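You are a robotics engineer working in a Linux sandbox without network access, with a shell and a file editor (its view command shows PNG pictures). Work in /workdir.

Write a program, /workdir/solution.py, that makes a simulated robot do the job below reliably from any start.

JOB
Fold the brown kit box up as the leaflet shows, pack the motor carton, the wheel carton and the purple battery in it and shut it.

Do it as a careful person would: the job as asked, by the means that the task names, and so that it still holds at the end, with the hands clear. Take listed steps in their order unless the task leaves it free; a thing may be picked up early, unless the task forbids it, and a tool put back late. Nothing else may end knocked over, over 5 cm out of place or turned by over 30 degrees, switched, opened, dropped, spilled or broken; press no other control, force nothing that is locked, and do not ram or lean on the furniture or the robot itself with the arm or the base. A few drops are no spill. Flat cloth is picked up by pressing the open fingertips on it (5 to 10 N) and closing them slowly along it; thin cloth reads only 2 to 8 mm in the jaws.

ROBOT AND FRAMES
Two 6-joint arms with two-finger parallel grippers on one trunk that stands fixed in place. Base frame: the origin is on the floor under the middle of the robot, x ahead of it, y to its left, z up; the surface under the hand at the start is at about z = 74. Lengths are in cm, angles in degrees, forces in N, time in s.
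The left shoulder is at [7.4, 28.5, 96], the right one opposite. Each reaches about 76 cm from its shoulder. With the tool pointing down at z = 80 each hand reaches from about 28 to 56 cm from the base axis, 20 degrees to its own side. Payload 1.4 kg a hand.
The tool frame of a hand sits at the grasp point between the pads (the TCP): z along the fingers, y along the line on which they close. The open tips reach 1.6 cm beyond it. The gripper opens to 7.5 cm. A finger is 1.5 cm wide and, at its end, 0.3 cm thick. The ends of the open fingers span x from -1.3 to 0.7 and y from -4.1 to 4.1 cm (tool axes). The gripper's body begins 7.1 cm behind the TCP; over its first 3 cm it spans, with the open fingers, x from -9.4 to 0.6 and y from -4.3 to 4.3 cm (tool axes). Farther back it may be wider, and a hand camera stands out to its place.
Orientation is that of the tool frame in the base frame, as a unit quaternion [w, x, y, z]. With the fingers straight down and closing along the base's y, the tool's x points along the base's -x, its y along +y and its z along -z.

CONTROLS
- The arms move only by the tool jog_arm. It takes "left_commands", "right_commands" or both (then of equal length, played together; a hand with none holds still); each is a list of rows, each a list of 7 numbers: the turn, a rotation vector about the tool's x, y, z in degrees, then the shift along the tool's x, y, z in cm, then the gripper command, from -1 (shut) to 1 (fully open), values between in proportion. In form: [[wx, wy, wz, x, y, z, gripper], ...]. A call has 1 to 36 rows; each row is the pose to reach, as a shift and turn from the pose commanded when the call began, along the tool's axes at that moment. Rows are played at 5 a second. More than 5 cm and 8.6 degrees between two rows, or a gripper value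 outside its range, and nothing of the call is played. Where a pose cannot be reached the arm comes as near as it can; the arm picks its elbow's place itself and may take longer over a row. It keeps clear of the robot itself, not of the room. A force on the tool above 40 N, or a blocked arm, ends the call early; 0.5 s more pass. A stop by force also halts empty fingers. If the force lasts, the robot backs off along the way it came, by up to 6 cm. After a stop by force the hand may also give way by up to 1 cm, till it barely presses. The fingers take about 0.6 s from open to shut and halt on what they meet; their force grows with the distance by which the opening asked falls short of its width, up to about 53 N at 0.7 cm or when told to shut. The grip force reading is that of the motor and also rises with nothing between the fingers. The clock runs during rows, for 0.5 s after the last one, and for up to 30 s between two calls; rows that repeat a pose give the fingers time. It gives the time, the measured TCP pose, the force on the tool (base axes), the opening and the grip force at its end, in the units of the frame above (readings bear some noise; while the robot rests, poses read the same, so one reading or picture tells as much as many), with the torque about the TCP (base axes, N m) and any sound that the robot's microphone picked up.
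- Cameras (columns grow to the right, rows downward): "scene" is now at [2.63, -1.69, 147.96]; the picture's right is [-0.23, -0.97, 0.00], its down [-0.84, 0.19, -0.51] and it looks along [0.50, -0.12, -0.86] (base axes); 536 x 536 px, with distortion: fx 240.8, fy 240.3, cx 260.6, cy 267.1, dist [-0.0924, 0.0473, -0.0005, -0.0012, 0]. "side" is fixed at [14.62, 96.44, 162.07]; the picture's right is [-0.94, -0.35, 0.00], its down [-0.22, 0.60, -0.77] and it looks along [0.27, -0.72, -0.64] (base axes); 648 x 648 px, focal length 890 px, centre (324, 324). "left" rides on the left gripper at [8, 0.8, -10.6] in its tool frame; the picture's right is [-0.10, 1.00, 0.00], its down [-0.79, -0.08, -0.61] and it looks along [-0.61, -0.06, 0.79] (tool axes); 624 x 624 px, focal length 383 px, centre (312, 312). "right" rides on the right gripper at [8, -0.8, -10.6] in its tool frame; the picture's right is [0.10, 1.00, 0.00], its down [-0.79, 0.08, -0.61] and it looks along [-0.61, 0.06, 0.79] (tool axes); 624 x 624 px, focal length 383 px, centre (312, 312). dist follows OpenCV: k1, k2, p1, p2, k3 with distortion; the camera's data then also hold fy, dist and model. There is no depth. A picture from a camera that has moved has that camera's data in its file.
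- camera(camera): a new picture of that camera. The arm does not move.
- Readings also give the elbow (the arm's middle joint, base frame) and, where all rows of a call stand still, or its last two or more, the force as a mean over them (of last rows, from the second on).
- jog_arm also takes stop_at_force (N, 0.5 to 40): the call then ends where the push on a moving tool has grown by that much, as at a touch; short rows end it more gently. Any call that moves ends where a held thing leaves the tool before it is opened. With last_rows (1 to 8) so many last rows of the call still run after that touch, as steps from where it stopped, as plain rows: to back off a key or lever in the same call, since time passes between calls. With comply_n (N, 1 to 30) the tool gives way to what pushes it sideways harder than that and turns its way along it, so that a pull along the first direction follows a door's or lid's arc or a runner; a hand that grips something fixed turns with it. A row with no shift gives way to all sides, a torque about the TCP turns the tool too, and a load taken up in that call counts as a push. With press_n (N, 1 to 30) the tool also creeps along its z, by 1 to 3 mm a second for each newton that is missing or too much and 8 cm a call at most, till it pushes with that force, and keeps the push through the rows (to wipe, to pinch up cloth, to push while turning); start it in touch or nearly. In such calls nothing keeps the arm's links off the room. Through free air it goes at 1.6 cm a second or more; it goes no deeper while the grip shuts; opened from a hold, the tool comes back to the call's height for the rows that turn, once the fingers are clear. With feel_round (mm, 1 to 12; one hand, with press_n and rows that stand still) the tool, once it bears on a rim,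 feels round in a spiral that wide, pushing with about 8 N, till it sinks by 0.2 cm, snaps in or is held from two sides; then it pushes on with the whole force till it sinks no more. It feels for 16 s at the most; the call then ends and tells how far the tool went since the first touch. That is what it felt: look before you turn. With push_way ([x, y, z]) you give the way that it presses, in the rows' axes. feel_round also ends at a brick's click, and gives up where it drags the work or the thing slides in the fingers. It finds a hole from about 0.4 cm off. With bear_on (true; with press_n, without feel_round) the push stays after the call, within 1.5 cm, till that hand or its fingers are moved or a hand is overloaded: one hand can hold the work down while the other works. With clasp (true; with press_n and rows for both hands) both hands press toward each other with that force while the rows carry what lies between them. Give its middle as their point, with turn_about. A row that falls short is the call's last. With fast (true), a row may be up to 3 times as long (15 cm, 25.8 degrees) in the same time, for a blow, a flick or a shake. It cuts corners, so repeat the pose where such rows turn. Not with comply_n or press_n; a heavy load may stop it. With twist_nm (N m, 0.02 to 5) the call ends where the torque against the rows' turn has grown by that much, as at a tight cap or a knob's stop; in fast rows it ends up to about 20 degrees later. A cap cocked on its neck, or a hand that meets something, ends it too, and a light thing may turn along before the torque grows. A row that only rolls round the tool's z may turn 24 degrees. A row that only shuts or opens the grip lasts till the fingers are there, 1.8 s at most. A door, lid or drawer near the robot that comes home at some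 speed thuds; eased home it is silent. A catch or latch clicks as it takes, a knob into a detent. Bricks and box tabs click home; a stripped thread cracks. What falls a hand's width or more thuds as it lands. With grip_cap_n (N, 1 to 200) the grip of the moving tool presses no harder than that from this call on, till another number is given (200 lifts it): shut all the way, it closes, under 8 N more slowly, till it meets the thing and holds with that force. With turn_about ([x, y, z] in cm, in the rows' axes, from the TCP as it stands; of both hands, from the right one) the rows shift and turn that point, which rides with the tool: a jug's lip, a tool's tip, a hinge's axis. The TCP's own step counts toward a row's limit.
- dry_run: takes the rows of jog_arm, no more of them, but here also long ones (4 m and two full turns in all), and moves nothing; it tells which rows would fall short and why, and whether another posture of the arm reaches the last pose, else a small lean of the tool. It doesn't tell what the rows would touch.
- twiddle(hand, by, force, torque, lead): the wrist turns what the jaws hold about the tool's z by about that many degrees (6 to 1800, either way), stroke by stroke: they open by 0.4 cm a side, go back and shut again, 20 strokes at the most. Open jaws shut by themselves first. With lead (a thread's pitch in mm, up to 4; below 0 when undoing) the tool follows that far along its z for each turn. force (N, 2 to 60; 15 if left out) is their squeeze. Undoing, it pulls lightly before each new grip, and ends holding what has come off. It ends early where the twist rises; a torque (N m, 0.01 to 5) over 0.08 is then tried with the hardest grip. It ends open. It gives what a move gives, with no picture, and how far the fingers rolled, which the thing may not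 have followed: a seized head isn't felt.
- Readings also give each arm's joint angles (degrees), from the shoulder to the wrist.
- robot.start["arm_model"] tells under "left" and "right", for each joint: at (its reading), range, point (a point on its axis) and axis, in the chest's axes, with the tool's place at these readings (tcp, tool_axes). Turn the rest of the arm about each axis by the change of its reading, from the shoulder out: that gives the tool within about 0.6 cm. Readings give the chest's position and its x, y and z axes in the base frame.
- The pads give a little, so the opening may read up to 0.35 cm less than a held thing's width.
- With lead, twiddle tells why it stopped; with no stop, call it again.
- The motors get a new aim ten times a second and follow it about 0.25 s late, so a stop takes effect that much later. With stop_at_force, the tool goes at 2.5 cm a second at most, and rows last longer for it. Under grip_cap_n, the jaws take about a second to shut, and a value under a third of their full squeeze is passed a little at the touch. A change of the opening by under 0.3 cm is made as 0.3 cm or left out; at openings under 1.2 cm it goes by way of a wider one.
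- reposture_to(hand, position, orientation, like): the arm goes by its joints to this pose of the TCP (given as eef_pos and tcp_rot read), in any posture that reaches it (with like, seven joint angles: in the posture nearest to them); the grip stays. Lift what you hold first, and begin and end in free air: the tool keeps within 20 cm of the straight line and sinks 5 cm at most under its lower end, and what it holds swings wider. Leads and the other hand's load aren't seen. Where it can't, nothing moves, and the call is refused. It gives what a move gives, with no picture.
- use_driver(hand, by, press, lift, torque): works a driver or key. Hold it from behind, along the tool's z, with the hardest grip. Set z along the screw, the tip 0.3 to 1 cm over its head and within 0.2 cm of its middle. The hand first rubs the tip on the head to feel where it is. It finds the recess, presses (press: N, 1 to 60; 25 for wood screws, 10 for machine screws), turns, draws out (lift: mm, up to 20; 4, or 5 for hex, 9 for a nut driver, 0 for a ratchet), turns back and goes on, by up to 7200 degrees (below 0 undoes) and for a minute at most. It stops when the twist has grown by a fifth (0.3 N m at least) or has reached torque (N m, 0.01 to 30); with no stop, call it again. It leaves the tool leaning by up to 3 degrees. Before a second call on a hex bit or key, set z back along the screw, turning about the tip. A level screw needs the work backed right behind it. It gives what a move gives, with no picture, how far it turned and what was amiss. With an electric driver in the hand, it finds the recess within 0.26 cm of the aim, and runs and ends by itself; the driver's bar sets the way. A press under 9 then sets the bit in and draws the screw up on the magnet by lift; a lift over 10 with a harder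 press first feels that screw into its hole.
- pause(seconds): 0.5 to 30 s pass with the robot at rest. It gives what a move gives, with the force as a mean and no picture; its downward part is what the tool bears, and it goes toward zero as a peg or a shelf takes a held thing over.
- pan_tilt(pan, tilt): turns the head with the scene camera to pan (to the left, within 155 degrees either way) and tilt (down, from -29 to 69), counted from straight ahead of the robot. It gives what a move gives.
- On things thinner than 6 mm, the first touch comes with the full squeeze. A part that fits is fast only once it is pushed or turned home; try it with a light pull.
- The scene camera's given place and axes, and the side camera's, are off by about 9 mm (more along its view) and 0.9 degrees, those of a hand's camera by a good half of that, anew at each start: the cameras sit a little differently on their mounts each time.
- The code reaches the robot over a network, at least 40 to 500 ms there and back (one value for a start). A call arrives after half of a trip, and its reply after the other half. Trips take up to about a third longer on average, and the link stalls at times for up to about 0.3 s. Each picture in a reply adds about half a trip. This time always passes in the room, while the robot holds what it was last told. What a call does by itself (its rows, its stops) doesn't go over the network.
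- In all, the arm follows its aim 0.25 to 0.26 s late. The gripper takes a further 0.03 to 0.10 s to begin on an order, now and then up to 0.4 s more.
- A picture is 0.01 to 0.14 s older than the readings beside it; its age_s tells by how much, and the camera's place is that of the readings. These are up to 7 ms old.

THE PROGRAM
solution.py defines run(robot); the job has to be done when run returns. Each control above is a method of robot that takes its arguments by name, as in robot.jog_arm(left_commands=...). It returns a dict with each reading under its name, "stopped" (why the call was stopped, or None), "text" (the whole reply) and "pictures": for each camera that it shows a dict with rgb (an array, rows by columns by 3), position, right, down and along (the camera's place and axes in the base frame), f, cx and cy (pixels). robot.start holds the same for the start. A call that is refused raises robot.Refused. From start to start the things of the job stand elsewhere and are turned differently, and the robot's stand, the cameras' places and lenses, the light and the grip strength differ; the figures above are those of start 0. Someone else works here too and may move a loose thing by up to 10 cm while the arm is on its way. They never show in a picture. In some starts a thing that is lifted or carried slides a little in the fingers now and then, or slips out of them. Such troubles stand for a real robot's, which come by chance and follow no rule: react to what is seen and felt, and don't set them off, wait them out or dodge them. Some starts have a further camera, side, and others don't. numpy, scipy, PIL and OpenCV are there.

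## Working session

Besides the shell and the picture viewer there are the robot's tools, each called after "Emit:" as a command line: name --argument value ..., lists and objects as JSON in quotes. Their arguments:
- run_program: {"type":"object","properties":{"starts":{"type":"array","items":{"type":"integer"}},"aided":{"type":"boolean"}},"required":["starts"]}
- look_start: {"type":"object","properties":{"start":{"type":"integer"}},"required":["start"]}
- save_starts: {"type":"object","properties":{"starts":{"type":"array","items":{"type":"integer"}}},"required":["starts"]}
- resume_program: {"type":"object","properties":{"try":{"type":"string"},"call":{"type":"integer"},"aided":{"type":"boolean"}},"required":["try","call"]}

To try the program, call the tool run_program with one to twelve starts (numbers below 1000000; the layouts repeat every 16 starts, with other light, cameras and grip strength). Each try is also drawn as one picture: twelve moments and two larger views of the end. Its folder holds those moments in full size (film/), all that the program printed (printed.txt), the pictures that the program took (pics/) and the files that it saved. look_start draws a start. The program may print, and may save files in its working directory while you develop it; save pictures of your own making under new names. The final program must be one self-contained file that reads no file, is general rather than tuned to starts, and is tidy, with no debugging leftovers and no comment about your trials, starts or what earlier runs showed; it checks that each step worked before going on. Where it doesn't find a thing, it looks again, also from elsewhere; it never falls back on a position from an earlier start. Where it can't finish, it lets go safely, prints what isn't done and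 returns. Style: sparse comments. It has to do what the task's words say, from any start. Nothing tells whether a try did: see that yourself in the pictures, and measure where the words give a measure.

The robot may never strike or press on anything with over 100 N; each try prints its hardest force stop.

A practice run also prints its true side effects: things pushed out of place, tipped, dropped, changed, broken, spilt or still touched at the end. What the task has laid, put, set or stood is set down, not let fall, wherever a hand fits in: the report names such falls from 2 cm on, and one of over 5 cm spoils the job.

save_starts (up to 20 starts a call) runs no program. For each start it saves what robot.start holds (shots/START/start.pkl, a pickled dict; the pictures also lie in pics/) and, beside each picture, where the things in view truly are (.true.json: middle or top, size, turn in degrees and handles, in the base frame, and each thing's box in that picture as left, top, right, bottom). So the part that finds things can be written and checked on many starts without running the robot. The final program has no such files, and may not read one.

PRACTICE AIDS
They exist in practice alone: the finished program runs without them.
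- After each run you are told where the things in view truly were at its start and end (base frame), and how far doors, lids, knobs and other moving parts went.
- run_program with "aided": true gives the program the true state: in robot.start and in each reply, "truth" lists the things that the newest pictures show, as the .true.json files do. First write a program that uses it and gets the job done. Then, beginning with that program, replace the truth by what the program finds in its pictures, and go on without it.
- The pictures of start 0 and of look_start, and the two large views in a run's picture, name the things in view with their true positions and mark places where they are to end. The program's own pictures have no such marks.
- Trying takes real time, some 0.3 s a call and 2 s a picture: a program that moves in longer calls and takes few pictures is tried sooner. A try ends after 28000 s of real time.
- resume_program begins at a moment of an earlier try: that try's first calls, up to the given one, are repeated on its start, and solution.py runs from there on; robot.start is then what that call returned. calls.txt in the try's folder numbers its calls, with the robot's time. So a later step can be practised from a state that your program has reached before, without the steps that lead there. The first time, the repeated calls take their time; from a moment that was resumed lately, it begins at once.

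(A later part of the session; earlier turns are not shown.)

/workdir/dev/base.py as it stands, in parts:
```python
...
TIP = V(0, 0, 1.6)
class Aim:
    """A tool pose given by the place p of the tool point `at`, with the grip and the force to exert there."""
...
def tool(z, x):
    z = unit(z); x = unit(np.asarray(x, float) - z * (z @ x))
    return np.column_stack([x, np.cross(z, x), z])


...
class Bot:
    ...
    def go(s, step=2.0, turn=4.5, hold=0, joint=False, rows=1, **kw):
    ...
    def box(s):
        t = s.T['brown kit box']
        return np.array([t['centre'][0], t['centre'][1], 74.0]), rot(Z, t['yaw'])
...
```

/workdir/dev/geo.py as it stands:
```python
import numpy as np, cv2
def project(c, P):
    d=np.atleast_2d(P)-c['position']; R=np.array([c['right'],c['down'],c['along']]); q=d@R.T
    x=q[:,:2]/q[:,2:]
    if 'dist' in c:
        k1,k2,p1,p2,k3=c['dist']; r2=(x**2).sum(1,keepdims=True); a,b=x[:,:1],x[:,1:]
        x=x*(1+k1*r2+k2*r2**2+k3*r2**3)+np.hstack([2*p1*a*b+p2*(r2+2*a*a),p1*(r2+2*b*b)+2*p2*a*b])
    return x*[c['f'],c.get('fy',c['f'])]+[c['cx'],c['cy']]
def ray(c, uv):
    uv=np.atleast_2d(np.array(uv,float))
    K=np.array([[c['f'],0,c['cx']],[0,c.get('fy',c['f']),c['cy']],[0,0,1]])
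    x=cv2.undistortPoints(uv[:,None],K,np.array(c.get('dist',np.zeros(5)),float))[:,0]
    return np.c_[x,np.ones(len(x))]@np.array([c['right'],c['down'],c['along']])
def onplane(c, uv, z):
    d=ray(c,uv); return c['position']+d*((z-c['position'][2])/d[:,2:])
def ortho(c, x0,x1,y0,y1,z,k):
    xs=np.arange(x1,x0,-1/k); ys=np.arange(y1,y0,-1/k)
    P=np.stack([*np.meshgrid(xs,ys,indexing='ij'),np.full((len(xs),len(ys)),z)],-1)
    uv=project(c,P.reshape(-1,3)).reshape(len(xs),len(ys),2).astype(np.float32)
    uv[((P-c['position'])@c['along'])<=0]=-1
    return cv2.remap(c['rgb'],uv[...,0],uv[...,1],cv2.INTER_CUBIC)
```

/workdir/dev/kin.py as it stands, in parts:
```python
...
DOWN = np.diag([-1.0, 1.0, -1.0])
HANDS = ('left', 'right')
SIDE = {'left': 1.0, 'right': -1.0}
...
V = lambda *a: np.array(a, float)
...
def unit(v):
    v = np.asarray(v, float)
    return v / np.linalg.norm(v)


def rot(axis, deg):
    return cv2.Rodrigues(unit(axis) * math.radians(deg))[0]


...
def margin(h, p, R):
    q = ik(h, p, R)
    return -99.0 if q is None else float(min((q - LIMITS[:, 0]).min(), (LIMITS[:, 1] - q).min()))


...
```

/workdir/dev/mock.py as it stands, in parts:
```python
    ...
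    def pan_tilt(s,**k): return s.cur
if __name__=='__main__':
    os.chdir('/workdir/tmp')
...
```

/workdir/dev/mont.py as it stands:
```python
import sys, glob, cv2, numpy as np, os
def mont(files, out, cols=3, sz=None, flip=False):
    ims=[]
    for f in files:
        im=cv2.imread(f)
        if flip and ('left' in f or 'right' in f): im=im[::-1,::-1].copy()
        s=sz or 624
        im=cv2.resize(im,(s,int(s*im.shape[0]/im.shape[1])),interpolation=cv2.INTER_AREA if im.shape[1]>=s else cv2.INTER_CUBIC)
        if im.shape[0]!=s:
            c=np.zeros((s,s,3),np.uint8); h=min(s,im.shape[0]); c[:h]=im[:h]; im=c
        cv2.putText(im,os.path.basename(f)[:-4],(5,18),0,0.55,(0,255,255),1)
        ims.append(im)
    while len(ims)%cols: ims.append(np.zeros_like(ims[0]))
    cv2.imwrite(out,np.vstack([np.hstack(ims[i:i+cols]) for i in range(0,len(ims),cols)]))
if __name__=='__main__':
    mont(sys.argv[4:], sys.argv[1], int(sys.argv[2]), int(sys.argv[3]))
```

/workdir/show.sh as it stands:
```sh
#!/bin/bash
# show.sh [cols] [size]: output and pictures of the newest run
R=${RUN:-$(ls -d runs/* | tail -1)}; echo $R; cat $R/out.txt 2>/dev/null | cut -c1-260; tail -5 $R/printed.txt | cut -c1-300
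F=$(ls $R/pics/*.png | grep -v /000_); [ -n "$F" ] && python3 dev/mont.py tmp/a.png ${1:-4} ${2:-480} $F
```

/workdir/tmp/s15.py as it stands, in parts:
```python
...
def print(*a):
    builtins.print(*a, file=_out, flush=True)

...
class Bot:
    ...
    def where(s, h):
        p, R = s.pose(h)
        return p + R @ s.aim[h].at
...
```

View /workdir/tmp/a.png

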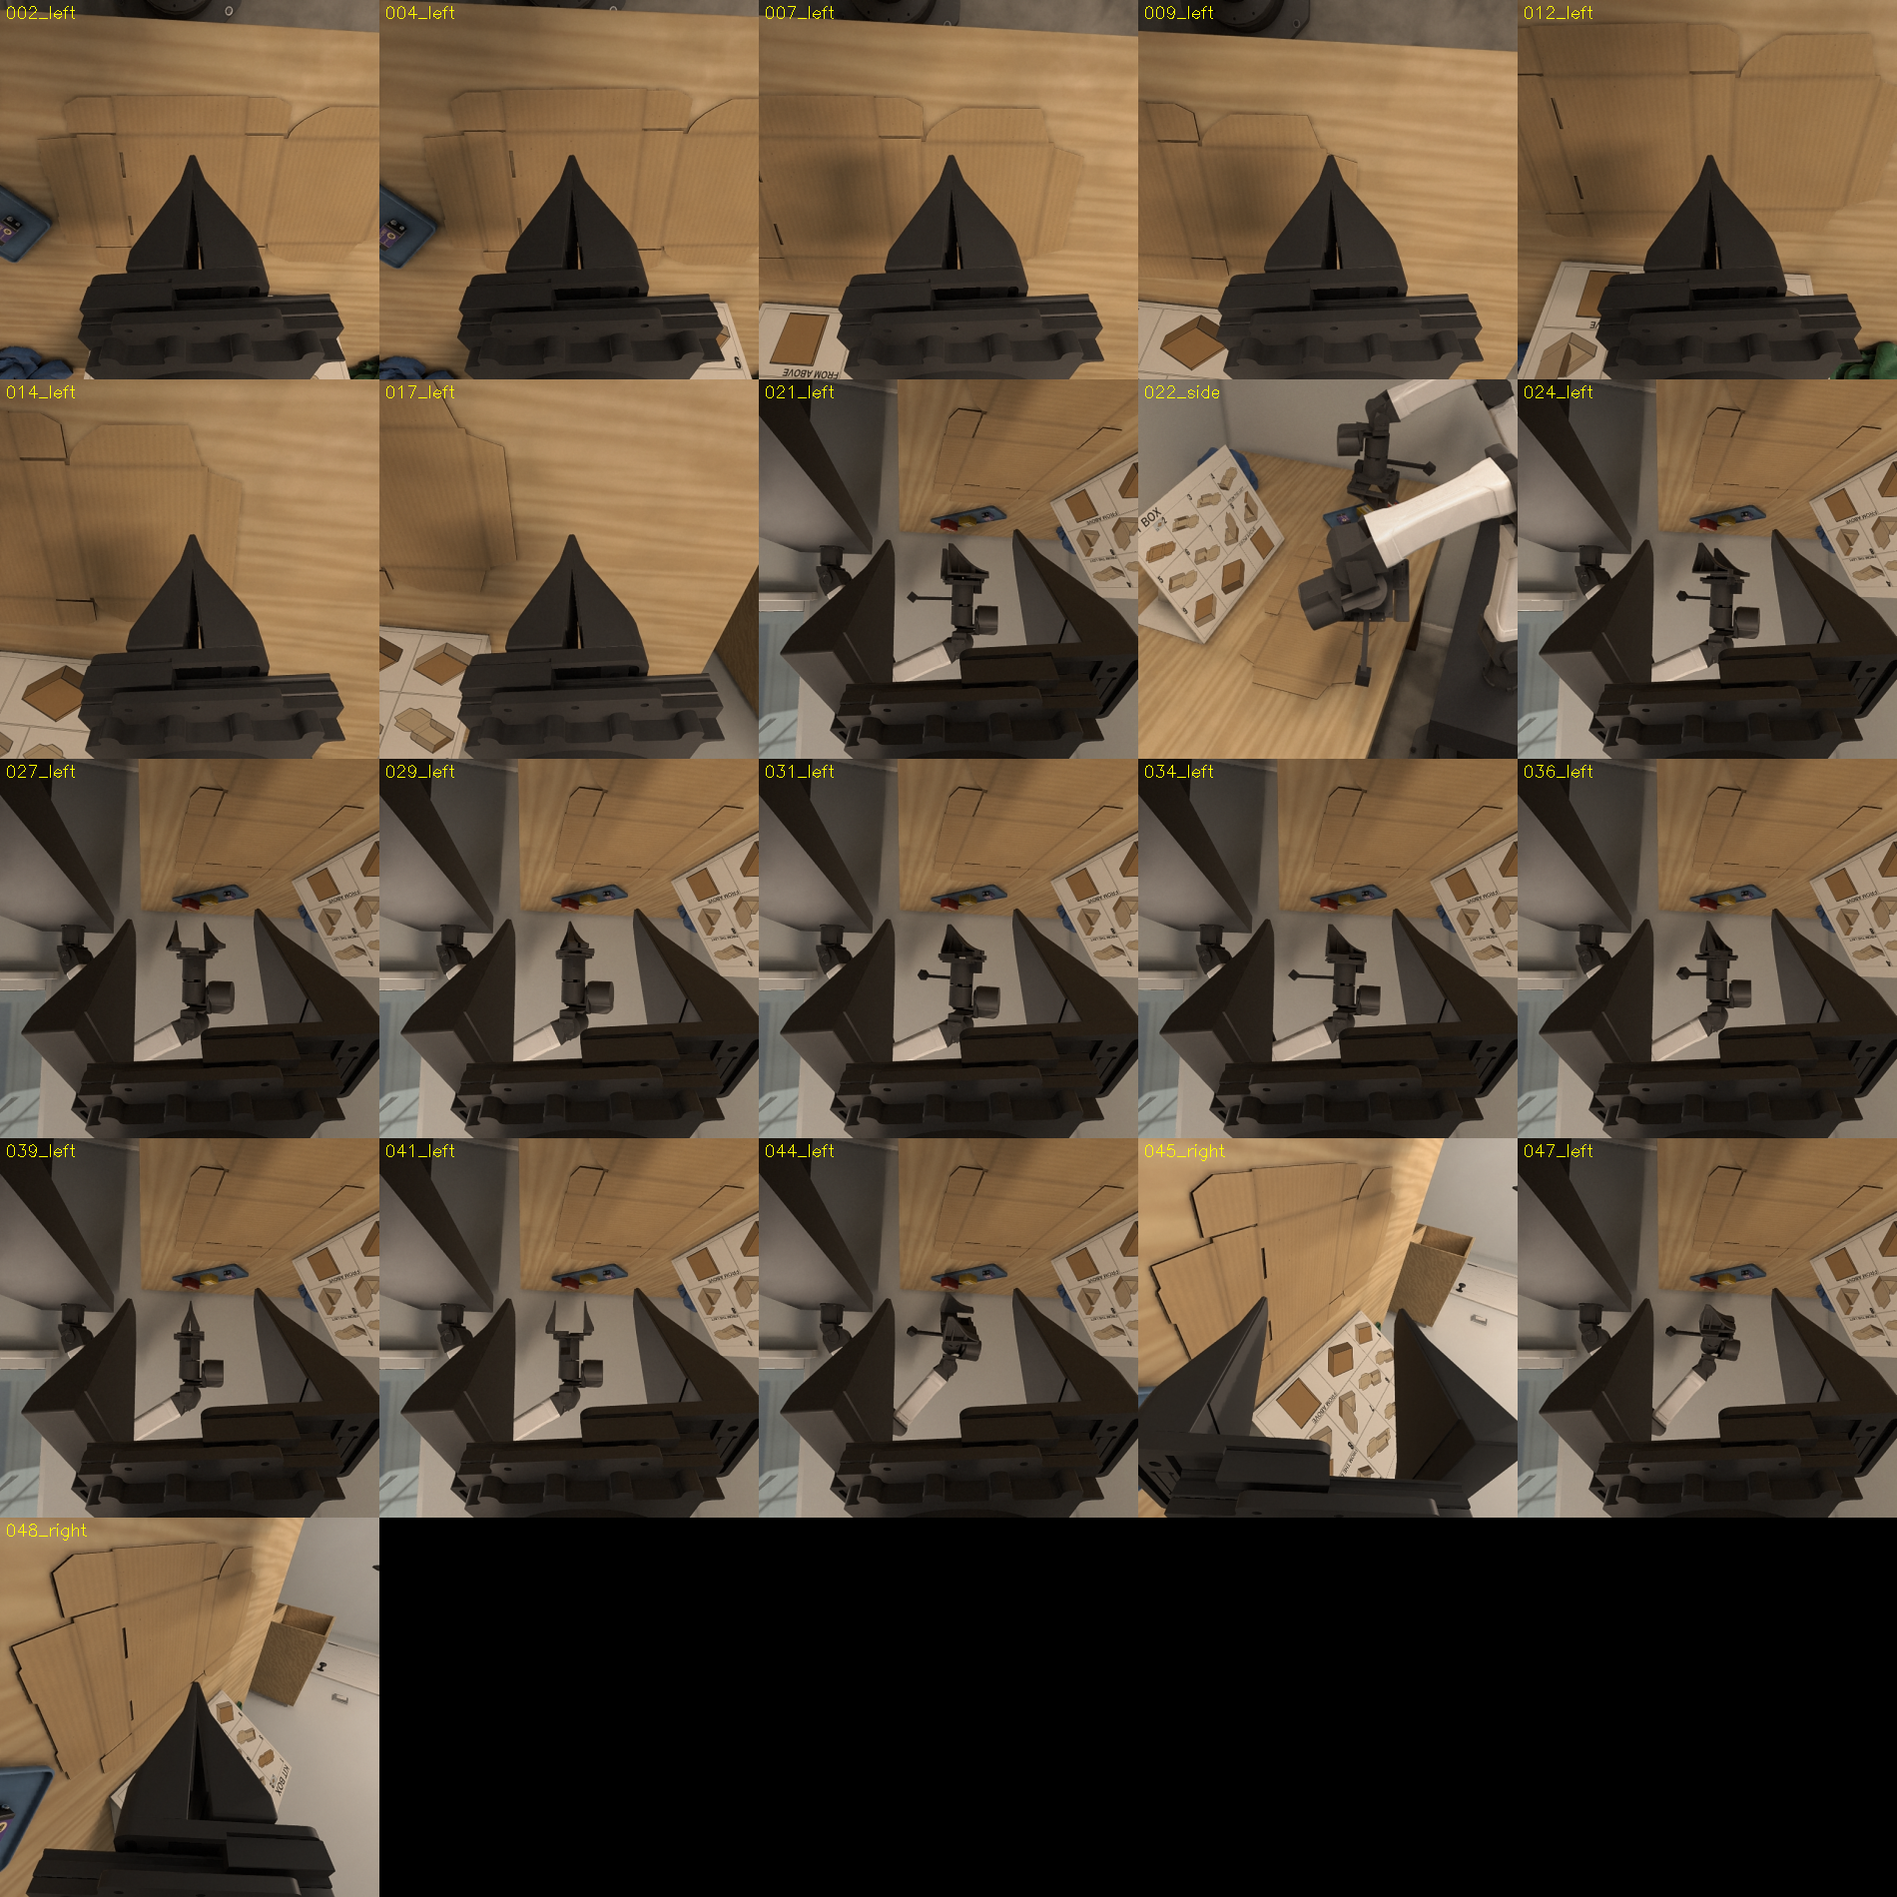

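```bash
cd /workdir; cat > dev/e12.py <<'EOF'
def exp(b):
    o, B = b.box()
    rng = np.random.default_rng(int(o[0] * 10))
    park = {'left': Aim(V(27, 42, 98), DOWN, 7.5), 'right': Aim(V(27, -42, 98), DOWN, 7.5)}
    b.go(joint=True, **park); b.cam('scene')
    for h in HANDS:
        n = 0
        while n < 14:
            tgt = o + B @ V(rng.uniform(-8, 8), rng.uniform(-14, 22) if h == 'left' else rng.uniform(-14, 4), 0)
            rad = unit((tgt - V(6, 30 * SIDE[h], 74)))
            z = unit(-Z + rad * rng.uniform(-0.2, 0.9) + np.cross(Z, rad) * rng.uniform(-0.6, 0.6))
            R = tool(z, rot(Z, rng.uniform(-100, 100)) @ -rad)
            p = tgt - z * rng.uniform(7, 15) - R[:, 0] * 2
            cam = p + R @ V(8, 0, -12)
            if margin(h, p - R @ TIP, R) < 8 or p[2] < 80 or cam[0] < 24 or cam[2] < 82 or p[0] > o[0] + 8 or (p - 18 * z)[0] < 24: continue
            b.go(joint=True, step=3, turn=6, hold=2, **{h: Aim(p, R, 7.5 if n % 2 else 0)}); b.cam(h); n += 1
        b.go(joint=True, step=3, turn=6, **{h: park[h]})
EOF
cat dev/kin.py dev/base.py dev/e12.py > solution.py; for n in 0 3 7; do python3 dev/mock.py $n; tail -1 tmp/out.txt; done
```

```text
mock ok 156.90000000000003
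mock ok 146.0Traceback (most recent call last):
  File "/workdir/dev/mock.py", line 36, in <module>
    m=Mock(int(sys.argv[1])); runpy.run_path('/workdir/solution.py')['run'](m); print('mock ok', m.cur['clock'])
                              ~~~~~~~~~~~~~~~~~~~~~~~~~~~~~~~~~~~~~~~~~~~~~^^^
  File "/workdir/solution.py", line 232, in run
    exp(b)
    ~~~^^^
  File "/workdir/solution.py", line 254, in exp
    b.go(joint=True, step=3, turn=6, hold=2, **{h: Aim(p, R, 7.5 if n % 2 else 0)}); b.cam(h); n += 1
    ~~~~^^^^^^^^^^^^^^^^^^^^^^^^^^^^^^^^^^^^^^^^^^^^^^^^^^^^^^^^^^^^^^^^^^^^^^^^^^^
  File "/workdir/solution.py", line 175, in go
    return s.play({h: P + [P[-1]] * hold for h, P in path.items()}, **kw)
           ~~~~~~^^^^^^^^^^^^^^^^^^^^^^^^^^^^^^^^^^^^^^^^^^^^^^^^^^^^^^^^
  File "/workdir/solution.py", line 194, in play
    r = s.r.jog_arm(**args, **kw)
  File "/workdir/dev/mock.py", line 23, in jog_arm
    assert np.linalg.norm(p-pp)<=5 and np.linalg.norm(rotvec(R.T@Rp))<=8.6, ('row too long',np.linalg.norm(p-pp),np.linalg.norm(rotvec(R.T@Rp)))
           ^^^^^^^^^^^^^^^^^^^^^^^^^^^^^^^^^^^^^^^^^^^^^^^^^^^^^^^^^^^^^^^
AssertionError: ('row too long', np.float64(0.34848187710239403), np.float64(8.860542773756377))
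```

```bash
cd /workdir; sed -i 's/turn=6/turn=5/g' dev/e12.py; cat dev/kin.py dev/base.py dev/e12.py > solution.py; for n in 0 3 7; do python3 dev/mock.py $n; tail -1 tmp/out.txt; done
```

```text
mock ok 179.1
mock ok 161.50000000000003
mock ok 166.60000000000002
```

Emit:
run_program --starts '[0,3,7]' --aided true

```text
start 0: the program ran to its end; ended at 181 s after 64 calls; force stops 0; side effects: none; picture: runs/019_start0/film.png
truly, at the start (base frame, cm): brown kit box middle [47.5, 4.8, 74.1], turned 3.0 degrees; motor carton middle [43.5, -32.7, 75.9], turned 139.0 degrees; brown kit box inside top [47.5, 5.0, 74.3], turned 3.0 degrees; wheel carton middle [48.7, -27.3, 75.6], turned 139.0 degrees; purple battery middle [53.9, -21.9, 75.2], turned 134.0 degrees; brown kit box left side middle [35.9, 4.3, 74.1], turned to 0.0 degrees (shut 90.0, open 0.0); brown kit box left front ear middle [36.5, -6.9, 74.1], turned to -0.0 degrees (shut 90.0, open 0.0); brown kit box left back ear middle [35.5, 15.3, 74.1], turned to 0.0 degrees (shut 90.0, open 0.0); blue parts tray middle [48.7, -27.3, 74.6], turned 137.0 degrees; brown kit box inner wall middle [48.2, -11.7, 74.1], turned to 0.0 degrees (shut 90.0, open 0.0); brown kit box wall top middle [48.1, -9.0, 74.1], turned to -0.0 degrees (shut 90.0, open 0.0); brown kit box front wall middle [48.0, -6.2, 74.1], turned to -0.0 degrees (shut 90.0, open 0.0); brown kit box back wall middle [47.0, 15.9, 74.1], turned to -0.0 degrees (shut 90.0, open 0.0); brown kit box left lid wing middle [36.0, 26.3, 74.1], turned to 0.0 degrees (shut 90.0, open 0.0); brown kit box lid middle [46.5, 26.4, 74.1], turned to 0.0 degrees (shut 90.0, open 0.0); brown kit box right side middle [59.0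, 5.3, 74.1], turned to 0.0 degrees (shut 90.0, open 0.0)
truly, at the end (base frame, cm): brown kit box middle [47.5, 4.8, 74.1], turned 3.0 degrees; motor carton middle [43.5, -32.7, 75.9], turned 139.0 degrees; brown kit box inside top [47.5, 5.0, 74.3], turned 3.0 degrees; wheel carton middle [48.7, -27.3, 75.6], turned 139.0 degrees; purple battery middle [53.9, -21.9, 75.2], turned 134.0 degrees; brown kit box left lid wing middle [36.0, 26.3, 74.1], turned to 0.0 degrees (shut 90.0, open 0.0); brown kit box lid flap middle [46.1, 36.5, 74.1], turned to 0.0 degrees (shut 90.0, open 0.0); brown kit box lid middle [46.5, 26.4, 74.1], turned to 0.0 degrees (shut 90.0, open 0.0); blue parts tray middle [48.7, -27.3, 74.6], turned 137.0 degrees; brown kit box left back ear middle [35.5, 15.3, 74.1], turned to 0.0 degrees (shut 90.0, open 0.0); brown kit box back wall middle [47.0, 15.9, 74.1], turned to -0.0 degrees (shut 90.0, open 0.0); brown kit box right lid wing middle [57.0, 27.2, 74.1], turned to 0.0 degrees (shut 90.0, open 0.0); brown kit box left front ear middle [36.5, -6.9, 74.1], turned to -0.0 degrees (shut 90.0, open 0.0)
truly, parts that move: brown kit box left side turns from 90 (shut) to 0 (open) degrees: 0 at the start, 0 to 0 on the way, 0 at the end; brown kit box left front ear turns from 90 (shut) to 0 (open) degrees: -0 at the start, -0 to -0 on the way, -0 at the end; brown kit box left back ear turns from 90 (shut) to 0 (open) degrees: 0 at the start, 0 to 0 on the way, 0 at the end; brown kit box inner wall turns from 90 (shut) to 0 (open) degrees: 0 at the start, 0 to 0 on the way, 0 at the end; brown kit box wall top turns from 90 (shut) to 0 (open) degrees: -0 at the start, -0 to -0 on the way, -0 at the end; brown kit box front wall turns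 from 90 (shut) to 0 (open) degrees: -0 at the start, -0 to -0 on the way, -0 at the end; brown kit box back wall turns from 90 (shut) to 0 (open) degrees: -0 at the start, -0 to -0 on the way, -0 at the end; brown kit box left lid wing turns from 90 (shut) to 0 (open) degrees: 0 at the start, 0 to 0 on the way, 0 at the end

start 3: the program ran to its end; ended at 177 s after 62 calls; force stops 0; side effects: none; picture: runs/019_start3/film.png
truly, at the start (base frame, cm): brown kit box middle [38.3, 10.3, 74.1], turned 4.0 degrees; motor carton middle [39.7, -20.1, 75.9], turned 8.0 degrees; brown kit box inside top [38.3, 10.5, 74.3], turned 4.0 degrees; wheel carton middle [40.4, -27.6, 75.6], turned 8.0 degrees; purple battery middle [41.2, -35.0, 75.2], turned 3.0 degrees; brown kit box left front ear middle [27.5, -1.6, 74.1], turned to -0.0 degrees (shut 90.0, open 0.0); brown kit box left side middle [26.8, 9.6, 74.1], turned to 0.0 degrees (shut 90.0, open 0.0); blue parts tray middle [40.4, -27.6, 74.6], turned 6.0 degrees; brown kit box front wall middle [39.0, -0.7, 74.1], turned to -0.0 degrees (shut 90.0, open 0.0); brown kit box wall top middle [39.1, -3.5, 74.1], turned to -0.0 degrees (shut 90.0, open 0.0); brown kit box inner wall middle [39.3, -6.1, 74.1], turned to 0.0 degrees (shut 90.0, open 0.0); brown kit box left back ear middle [26.1, 20.6, 74.1], turned to 0.0 degrees (shut 90.0, open 0.0); brown kit box back wall middle [37.6, 21.4, 74.1], turned to -0.0 degrees (shut 90.0, open 0.0); brown kit box right front ear middle [50.5, -0.2, 74.1], turned to -0.0 degrees (shut 90.0, open 0.0); brown kit box right side middle [49.8, 11.1, 74.1], turned to 0.0 degrees (shut 90.0, open 0.0); brown kit box left lid wing middle [26.4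, 31.6, 74.1], turned to 0.0 degrees (shut 90.0, open 0.0)
truly, at the end (base frame, cm): brown kit box middle [38.3, 10.3, 74.1], turned 4.0 degrees; motor carton middle [39.7, -20.1, 75.9], turned 8.0 degrees; brown kit box inside top [38.3, 10.5, 74.3], turned 4.0 degrees; wheel carton middle [40.4, -27.6, 75.6], turned 8.0 degrees; purple battery middle [41.2, -35.0, 75.2], turned 3.0 degrees; brown kit box lid flap middle [36.3, 42.0, 74.1], turned to 0.0 degrees (shut 90.0, open 0.0); brown kit box left lid wing middle [26.4, 31.6, 74.1], turned to 0.0 degrees (shut 90.0, open 0.0); brown kit box lid middle [37.0, 31.9, 74.1], turned to 0.0 degrees (shut 90.0, open 0.0); blue parts tray middle [40.4, -27.6, 74.6], turned 6.0 degrees; brown kit box left back ear middle [26.1, 20.6, 74.1], turned to 0.0 degrees (shut 90.0, open 0.0); brown kit box right lid wing middle [47.5, 32.9, 74.1], turned to 0.0 degrees (shut 90.0, open 0.0); brown kit box back wall middle [37.6, 21.4, 74.1], turned to -0.0 degrees (shut 90.0, open 0.0); brown kit box right back ear middle [49.1, 22.1, 74.1], turned to 0.0 degrees (shut 90.0, open 0.0); brown kit box left side middle [26.8, 9.6, 74.1], turned to 0.0 degrees (shut 90.0, open 0.0)
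truly, parts that move: brown kit box left front ear turns from 90 (shut) to 0 (open) degrees: -0 at the start, -0 to -0 on the way, -0 at the end; brown kit box left side turns from 90 (shut) to 0 (open) degrees: 0 at the start, 0 to 0 on the way, 0 at the end; brown kit box front wall turns from 90 (shut) to 0 (open) degrees: -0 at the start, -0 to -0 on the way, -0 at the end; brown kit box wall top turns from 90 (shut) to 0 (open) degrees: -0 at the start, -0 to -0 on the way, -0 at the end; brown kit box inner wall turns from 90 (shut) to 0 (open) degrees: 0 at the start, 0 to 0 on the way, 0 at the end; brown kit box left back ear turns from 90 (shut) to 0 (open) degrees: 0 at the start, 0 to 0 on the way, 0 at the end; brown kit box back wall turns from 90 (shut) to 0 (open) degrees: -0 at the start, -0 to -0 on the way, -0 at the end; brown kit box right front ear turns from 90 (shut) to 0 (open) degrees: -0 at the start, -0 to -0 on the way, -0 at the end

start 7: the program ran to its end; ended at 166 s after 65 calls; force stops 0; side effects: none; picture: runs/019_start7/film.png
truly, at the start (base frame, cm): brown kit box middle [40.4, 7.0, 74.1], turned -10.0 degrees; motor carton middle [48.2, -26.7, 75.9], turned -36.0 degrees; brown kit box inside top [40.4, 7.2, 74.3], turned -10.0 degrees; wheel carton middle [43.6, -32.7, 75.6], turned -36.0 degrees; purple battery middle [39.0, -38.6, 75.2], turned -41.0 degrees; brown kit box left side middle [29.0, 9.0, 74.1], turned to 0.0 degrees (shut 90.0, open 0.0); brown kit box left front ear middle [27.0, -2.1, 74.1], turned to -0.0 degrees (shut 90.0, open 0.0); blue parts tray middle [43.6, -32.7, 74.6], turned -38.0 degrees; brown kit box front wall middle [38.4, -3.9, 74.1], turned to -0.0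 degrees (shut 90.0, open 0.0); brown kit box left back ear middle [30.9, 19.9, 74.1], turned to 0.0 degrees (shut 90.0, open 0.0); brown kit box wall top middle [38.0, -6.6, 74.1], turned to -0.0 degrees (shut 90.0, open 0.0); brown kit box inner wall middle [37.5, -9.2, 74.1], turned to 0.0 degrees (shut 90.0, open 0.0); brown kit box back wall middle [42.3, 17.9, 74.1], turned to -0.0 degrees (shut 90.0, open 0.0); brown kit box right side middle [51.8, 5.0, 74.1], turned to 0.0 degrees (shut 90.0, open 0.0); brown kit box right front ear middle [49.8, -6.0, 74.1], turned to -0.0 degrees (shut 90.0, open 0.0); brown kit box left lid wing middle [33.7, 30.5, 74.1], turned to 0.0 degrees (shut 90.0, open 0.0)
truly, at the end (base frame, cm): brown kit box middle [40.4, 7.0, 74.1], turned -10.0 degrees; motor carton middle [48.2, -26.7, 75.9], turned -36.0 degrees; brown kit box inside top [40.4, 7.2, 74.3], turned -10.0 degrees; wheel carton middle [43.6, -32.7, 75.6], turned -36.0 degrees; purple battery middle [39.0, -38.6, 75.2], turned -41.0 degrees; brown kit box left lid wing middle [33.7, 30.5, 74.1], turned to 0.0 degrees (shut 90.0, open 0.0); blue parts tray middle [43.6, -32.7, 74.6], turned -38.0 degrees; brown kit box lid flap middle [45.8, 38.3, 74.1], turned to 0.0 degrees (shut 90.0, open 0.0); brown kit box lid middle [44.1, 28.3, 74.1], turned to 0.0 degrees (shut 90.0, open 0.0); brown kit box left back ear middle [30.9, 19.9, 74.1], turned to 0.0 degrees (shut 90.0, open 0.0); brown kit box back wall middle [42.3, 17.9, 74.1], turned to -0.0 degrees (shut 90.0, open 0.0); brown kit box right lid wing middle [54.5, 26.8, 74.1], turned to 0.0 degrees (shut 90.0, open 0.0); brown kit box left side middle [29.0, 9.0, 74.1], turned to 0.0 degrees (shut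 90.0, open 0.0); brown kit box inner wall middle [37.5, -9.2, 74.1], turned to 0.0 degrees (shut 90.0, open 0.0)
truly, parts that move: brown kit box left side turns from 90 (shut) to 0 (open) degrees: 0 at the start, 0 to 0 on the way, 0 at the end; brown kit box left front ear turns from 90 (shut) to 0 (open) degrees: -0 at the start, -0 to -0 on the way, -0 at the end; brown kit box front wall turns from 90 (shut) to 0 (open) degrees: -0 at the start, -0 to -0 on the way, -0 at the end; brown kit box left back ear turns from 90 (shut) to 0 (open) degrees: 0 at the start, 0 to 0 on the way, 0 at the end; brown kit box wall top turns from 90 (shut) to 0 (open) degrees: -0 at the start, -0 to -0 on the way, -0 at the end; brown kit box inner wall turns from 90 (shut) to 0 (open) degrees: 0 at the start, 0 to 0 on the way, 0 at the end; brown kit box back wall turns from 90 (shut) to 0 (open) degrees: -0 at the start, -0 to -0 on the way, -0 at the end; brown kit box right side turns from 90 (shut) to 0 (open) degrees: 0 at the start, 0 to 0 on the way, 0 at the end
```

```bash
cd /workdir; ls runs | tail -3; cat runs/019*/out.txt; RUN=runs/019_start3 ./show.sh 6 310
```

```text
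019_start0
019_start3
019_start7
runs/019_start3
```

```bash
cd /workdir; cat > tmp/o.py <<'EOF'
import sys,pickle,json,glob; sys.path.insert(0,'dev')
from geo import *
from kin import *
def boxortho(c,o,B,u0,u1,v0,v1,k,w=0.3):
    us=np.arange(u1,u0,-1/k); vs=np.arange(v1,v0,-1/k)
    P=o+np.stack([*np.meshgrid(us,vs,indexing='ij'),np.full((len(us),len(vs)),w)],-1)@B.T
    uv=project(c,P.reshape(-1,3)).reshape(len(us),len(vs),2).astype(np.float32)
    uv[((P-c['position'])@c['along'])<=0]=-1
    return cv2.remap(c['rgb'],uv[...,0],uv[...,1],cv2.INTER_CUBIC)
if __name__=='__main__':
  log,pics=pickle.load(open('runs/019_start0/log.pkl','rb'))
  ims=[]
  for i,(h,c,r,T,tag) in enumerate(pics):
    t=[t for t in pics[0][3] if t['name']=='brown kit box'][0]
    o=V(*t['centre'][:2],74); B=rot(Z,t['yaw'])
    im=boxortho(c,o,B,-16,16,-21,36,6.5)[...,::-1].copy()
    cv2.putText(im,f'{i}{h[0]}',(5,20),0,0.7,(0,255,255),2)
    ims.append(im)
  ims.append(ims[0]*0)
  cv2.imwrite('tmp/a.png',np.vstack([np.hstack(ims[i:i+5]) for i in range(0,30,5)]))
EOF
python3 tmp/o.py
```

```text
(no output)
```

View /workdir/tmp/a.png

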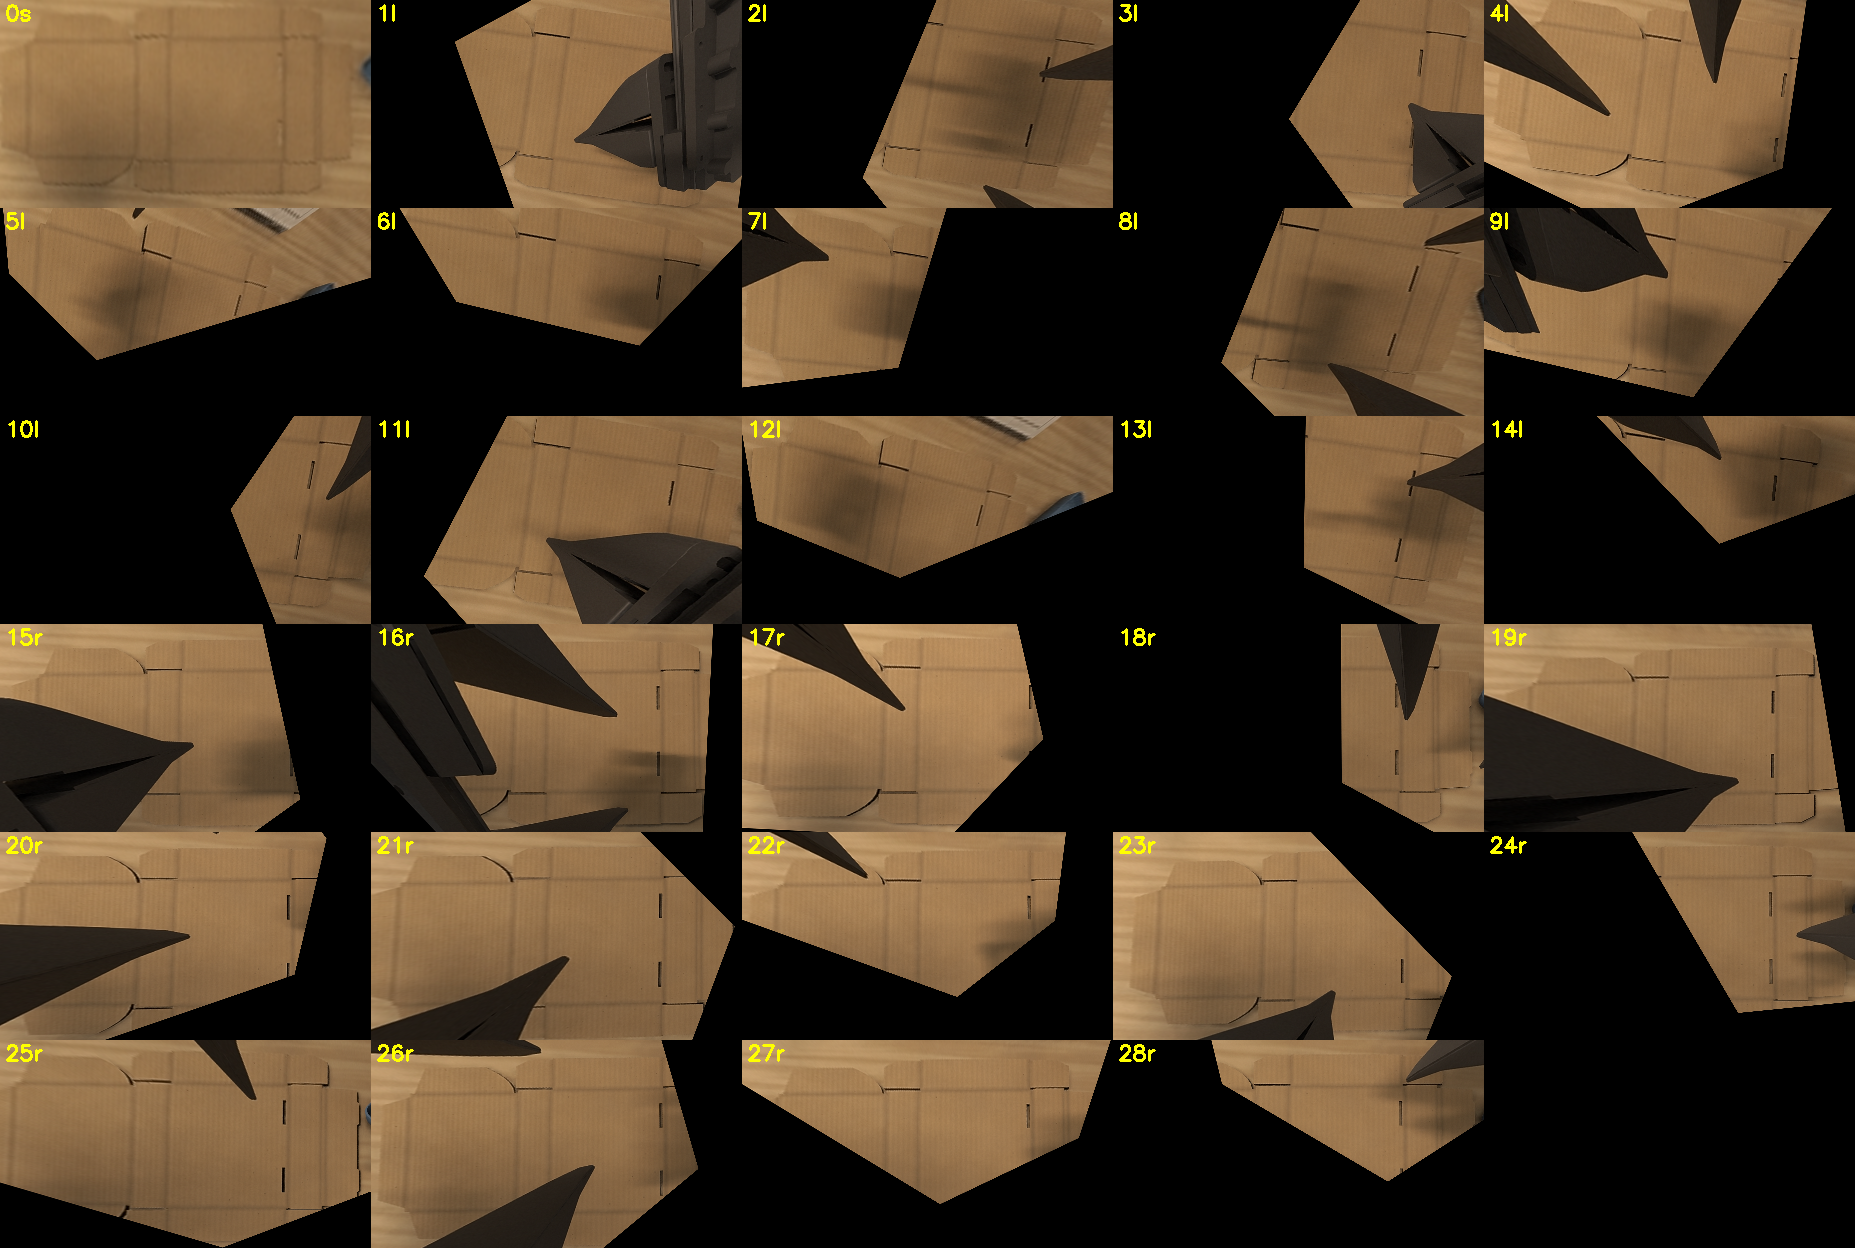

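```bash
cd /workdir; cat > tmp/f1.py <<'EOF'
import sys,pickle,json,glob; sys.path.insert(0,'dev'); sys.path.insert(0,'tmp')
from geo import *
from kin import *
from o import boxortho
# rough dark-line model: creases, slits, slots
L=[((-9.15,-13.4),(-9.15,13.4)),((9.15,-13.4),(9.15,13.4)),((-14,-8.4),(14,-8.4)),((-14,8.5),(14,8.5)),((-8.7,13.47),(8.7,13.47)),((-8.7,-13.8),(8.7,-13.8)),((-8.7,29.8),(8.7,29.8)),((-8.7,14),(-8.7,29.5)),((8.7,14),(8.7,29.5))]
S=[];D=[]
for a,b in L:
    a=V(*a,0.27);b=V(*b,0.27); n=int(np.linalg.norm(b-a)/1.5)
    for i in range(n): S.append(a+(b-a)*(i+.5)/n); D.append(unit(b-a))
S=np.array(S);D=np.array(D)
def moved(c,x):
    R=Rot.from_rotvec(np.radians(x[3:])).as_matrix()
    return dict(c,position=np.array(c['position'])+x[:3],**{k:R@np.array(c[k]) for k in('right','down','along')})
def ridge(c,o,B,k=10):
    im=boxortho(c,o,B,-22,22,-26,42,k).astype(np.float32)
    g=np.log(im[...,:2].mean(2)+8)
    ok=(im[...,0]>1.35*im[...,2])&(im[...,0]>45)
    ok=cv2.erode(cv2.morphologyEx(ok.astype(np.uint8),cv2.MORPH_CLOSE,np.ones((7,7))),np.ones((11,11)))
    g=cv2.GaussianBlur(g,(0,0),2.2)
    xx=cv2.Sobel(g,-1,2,0,ksize=3);yy=cv2.Sobel(g,-1,0,2,ksize=3)
    return np.clip(xx,-.02,.02)*ok,np.clip(yy,-.02,.02)*ok
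def score(c0,c,o,B,xx,yy,k=10):
    P=np.concatenate([S+D*t for t in(-.5,0,.5)]); hor=np.tile(abs(D[:,0])>.5,3)
    uv=project(c,o+P@B.T); Q=(onplane(c0,uv,74.3)-o)@B
    m=np.c_[(42-Q[:,1])*k,(22-Q[:,0])*k].astype(np.float32)[None]
    return np.where(hor,cv2.remap(xx,m,None,1)[0],cv2.remap(yy,m,None,1)[0]).sum()
from scipy.optimize import minimize
def fit(c,o,B):
    xx,yy=ridge(c,o,B); best=[]
    P=np.concatenate([S+D*t for t in(-.5,0,.5)]); hor=np.tile(abs(D[:,0])>.5,3)
    cc=(np.array(c['position'])-o)@B
    for a in np.arange(-12,12.1,1):
        Q=(P-cc)@rot(Z,a).T+cc
        t=np.zeros((2,340,580),np.float32)
        ix=((42-Q[:,1])*10-50).round().astype(int); iy=((22-Q[:,0])*10-50).round().astype(int); ok=(ix>=0)&(ix<580)&(iy>=0)&(iy<340)
        t[hor[ok]*1,iy[ok],ix[ok]]=1
        m=cv2.matchTemplate(xx,t[1],cv2.TM_CCORR)+cv2.matchTemplate(yy,t[0],cv2.TM_CCORR)
        m=m[15:-15,15:-15]
        j=np.unravel_index(m.argmax(),m.shape); best.append((m.max(),a,-(j[0]-35)/10,-(j[1]-35)/10))
    res=[]
    for s,a,du,dv in sorted(best)[::-1][:4]:
        d=-B@rot(Z,-a)@V(du,dv,0)
        x0=V(*d,0,0,-a)
        for rep in range(3):
            r=minimize(lambda x:-score(c,moved(c,x),o,B,xx,yy),x0,method='Nelder-Mead',options=dict(initial_simplex=x0+np.vstack([np.zeros(6),np.diag([.5,.5,.5,1.5,1.5,1.5])*(-1)**rep]),maxfev=500)); x0=r.x
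        res.append((r.fun,r.x))
    return min(res,key=lambda t:t[0])
if __name__=='__main__':
  out=[]
  for n in (0,3,7):
    log,pics=pickle.load(open(f'runs/019_start{n}/log.pkl','rb'))
    t=[t for t in pics[0][3] if t['name']=='brown kit box'][0]
    o=V(*t['centre'][:2],74); B=rot(Z,t['yaw'])
    for i,(h,c,r,T,tag) in enumerate(pics[1:]):
        f,x=fit(c,o,B); out.append((n,h,c,r,o,B,x,f))
        if n==3: print(n,i+1,h,round(f,1),x.round(1))
  pickle.dump(out,open('tmp/f1.pkl','wb'))
EOF
time python3 tmp/f1.py
```

```text
3 1 left -2.2 [ 0.3  0.4 -0.1  0.2  0.8 -0.5]
3 2 left -3.6 [-0.2 -0.4  0.3 -0.3 -0.4  0.3]
3 3 left -2.4 [-0.1 -0.3  0.8 -0.8  0.1 -0.1]
3 4 left -2.5 [-0.4 -0.7  0.9  0.4 -1.4  0.6]
3 5 left -3.4 [-0.6  0.3  0.2 -0.5 -0.8  0.9]
3 6 left -2.6 [-0.1 -0.4  0.3 -0.1  0.1  0.2]
3 7 left -4.1 [-0.3 -0.3  0.4 -1.4 -0.3 -0.2]
3 8 left -3.4 [ 0.7 -0.3  0.2  1.2  1.9 -0.1]
3 9 left -1.4 [-0.5  0.5  0.8 -0.1  0.3 -1. ]
3 10 left -1.6 [-0.2  0.4  0.   1.2  0.1 -0. ]
3 11 left -3.7 [-0.6 -0.4  0.5  0.1 -0.9  0.4]
3 12 left -3.1 [-0.4  0.3 -0.4  0.   0.1  0. ]
3 13 left -4.1 [-0.2  0.2  0.3 -0.9 -1.   0.1]
3 14 left -2.0 [ 0.1  0.8 -0.3  0.   0.5  0.7]
3 15 right -1.5 [ 1.3  1.2 -0.7  0.9  0.1  3.3]
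3 16 right -2.0 [ 1.1 -3.4  0.6  0.6  3.8  6.2]
3 17 right -2.1 [-2.7 -1.8  3.1 -1.9  2.9  4.7]
3 18 right -1.9 [ 0.3 -2.  -0.1 -0.4 -0.5  2.4]
3 19 right -2.6 [ 0.1 -2.5  1.1 -2.1  1.9  3.5]
3 20 right -1.3 [-1.2 -0.3  0.5 -0.6  0.5 11.6]
3 21 right -1.6 [ 0.7 -3.   0.1 -0.3 -0.3  4.9]
3 22 right -2.4 [ 1.4 -2.   0.2 -0.9  1.6  3.5]
3 23 right -2.0 [ 1.3 -0.6  0.4 -0.3  1.3  5. ]
3 24 right -2.3 [ 1.7 -1.5  0.6 -0.3  4.   3.5]
3 25 right -2.1 [-2.3 -1.2 -0.7 -2.2 -1.7  3.3]
3 26 right -1.7 [-3.6  2.8 -1.6 -1.8 -3.4  5.3]
3 27 right -1.9 [-1.6 -0.5  0.4 -2.6 -0.3  3.9]
3 28 right -1.3 [-0.7 -3.6 -0.1  0.6  0.9  9.2]
real	0m53.702s
user	1m1.595s
sys	0m0.845s
```

```bash
cd /workdir; cat > tmp/f2.py <<'EOF'
import sys; sys.path.insert(0,'tmp')
from f1 import *
def average(items,k=32,u=(-15.5,15.5),v=(-20.5,35.5)):
    A=W=0
    for c,o,B in items:
        im=boxortho(c,o,B,*u,*v,k,0.27).astype(np.float32)
        g=np.log(im[...,:2].mean(2)+8)
        ok=(im[...,0]>1.35*im[...,2])&(im[...,0]>45)
        ok=cv2.erode(cv2.morphologyEx(ok.astype(np.uint8),cv2.MORPH_CLOSE,np.ones((21,21))),np.ones((31,31))).astype(np.float32)
        hp=g-cv2.GaussianBlur(g*ok,(0,0),25)/(cv2.GaussianBlur(ok,(0,0),25)+1e-3)
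        us=np.arange(u[1],u[0],-1/k); vs=np.arange(v[1],v[0],-1/k)
        P=o+np.stack([*np.meshgrid(us,vs,indexing='ij'),np.zeros((len(us),len(vs)))],-1)@B.T
        d=P-c['position']; r=np.linalg.norm(d,axis=2); w=ok*(-d[...,2]/r)**4/r**3
        A=A+np.clip(hp,-.3,.3)*w; W=W+w
    im=np.clip(150+700*A/(W+1e-12),0,255).astype(np.uint8); im=cv2.cvtColor(im,cv2.COLOR_GRAY2BGR)
    for a in range(int(u[0]),int(u[1])+1):
        for b in range(int(v[0]),int(v[1])+1):
            cv2.circle(im,(int((v[1]-b)*k),int((u[1]-a)*k)),2 if a%5==0 and b%5==0 else 0,(0,0,255),-1)
    for a in range(-15,16,5): cv2.putText(im,str(a),(2,int((u[1]-a)*k)+4),0,0.5,(255,0,0),1)
    for b in range(-20,36,5): cv2.putText(im,str(b),(int((v[1]-b)*k)-8,12),0,0.5,(255,0,0),1)
    return im
if __name__=='__main__':
    out=pickle.load(open('tmp/f1.pkl','rb'))
    it=[(moved(c,x),o,B) for n,h,c,r,o,B,x,f in out if f<-2.9]
    print(len(it)); cv2.imwrite('tmp/a.png',average(it))
EOF
python3 tmp/f2.py
```

```text
29
```

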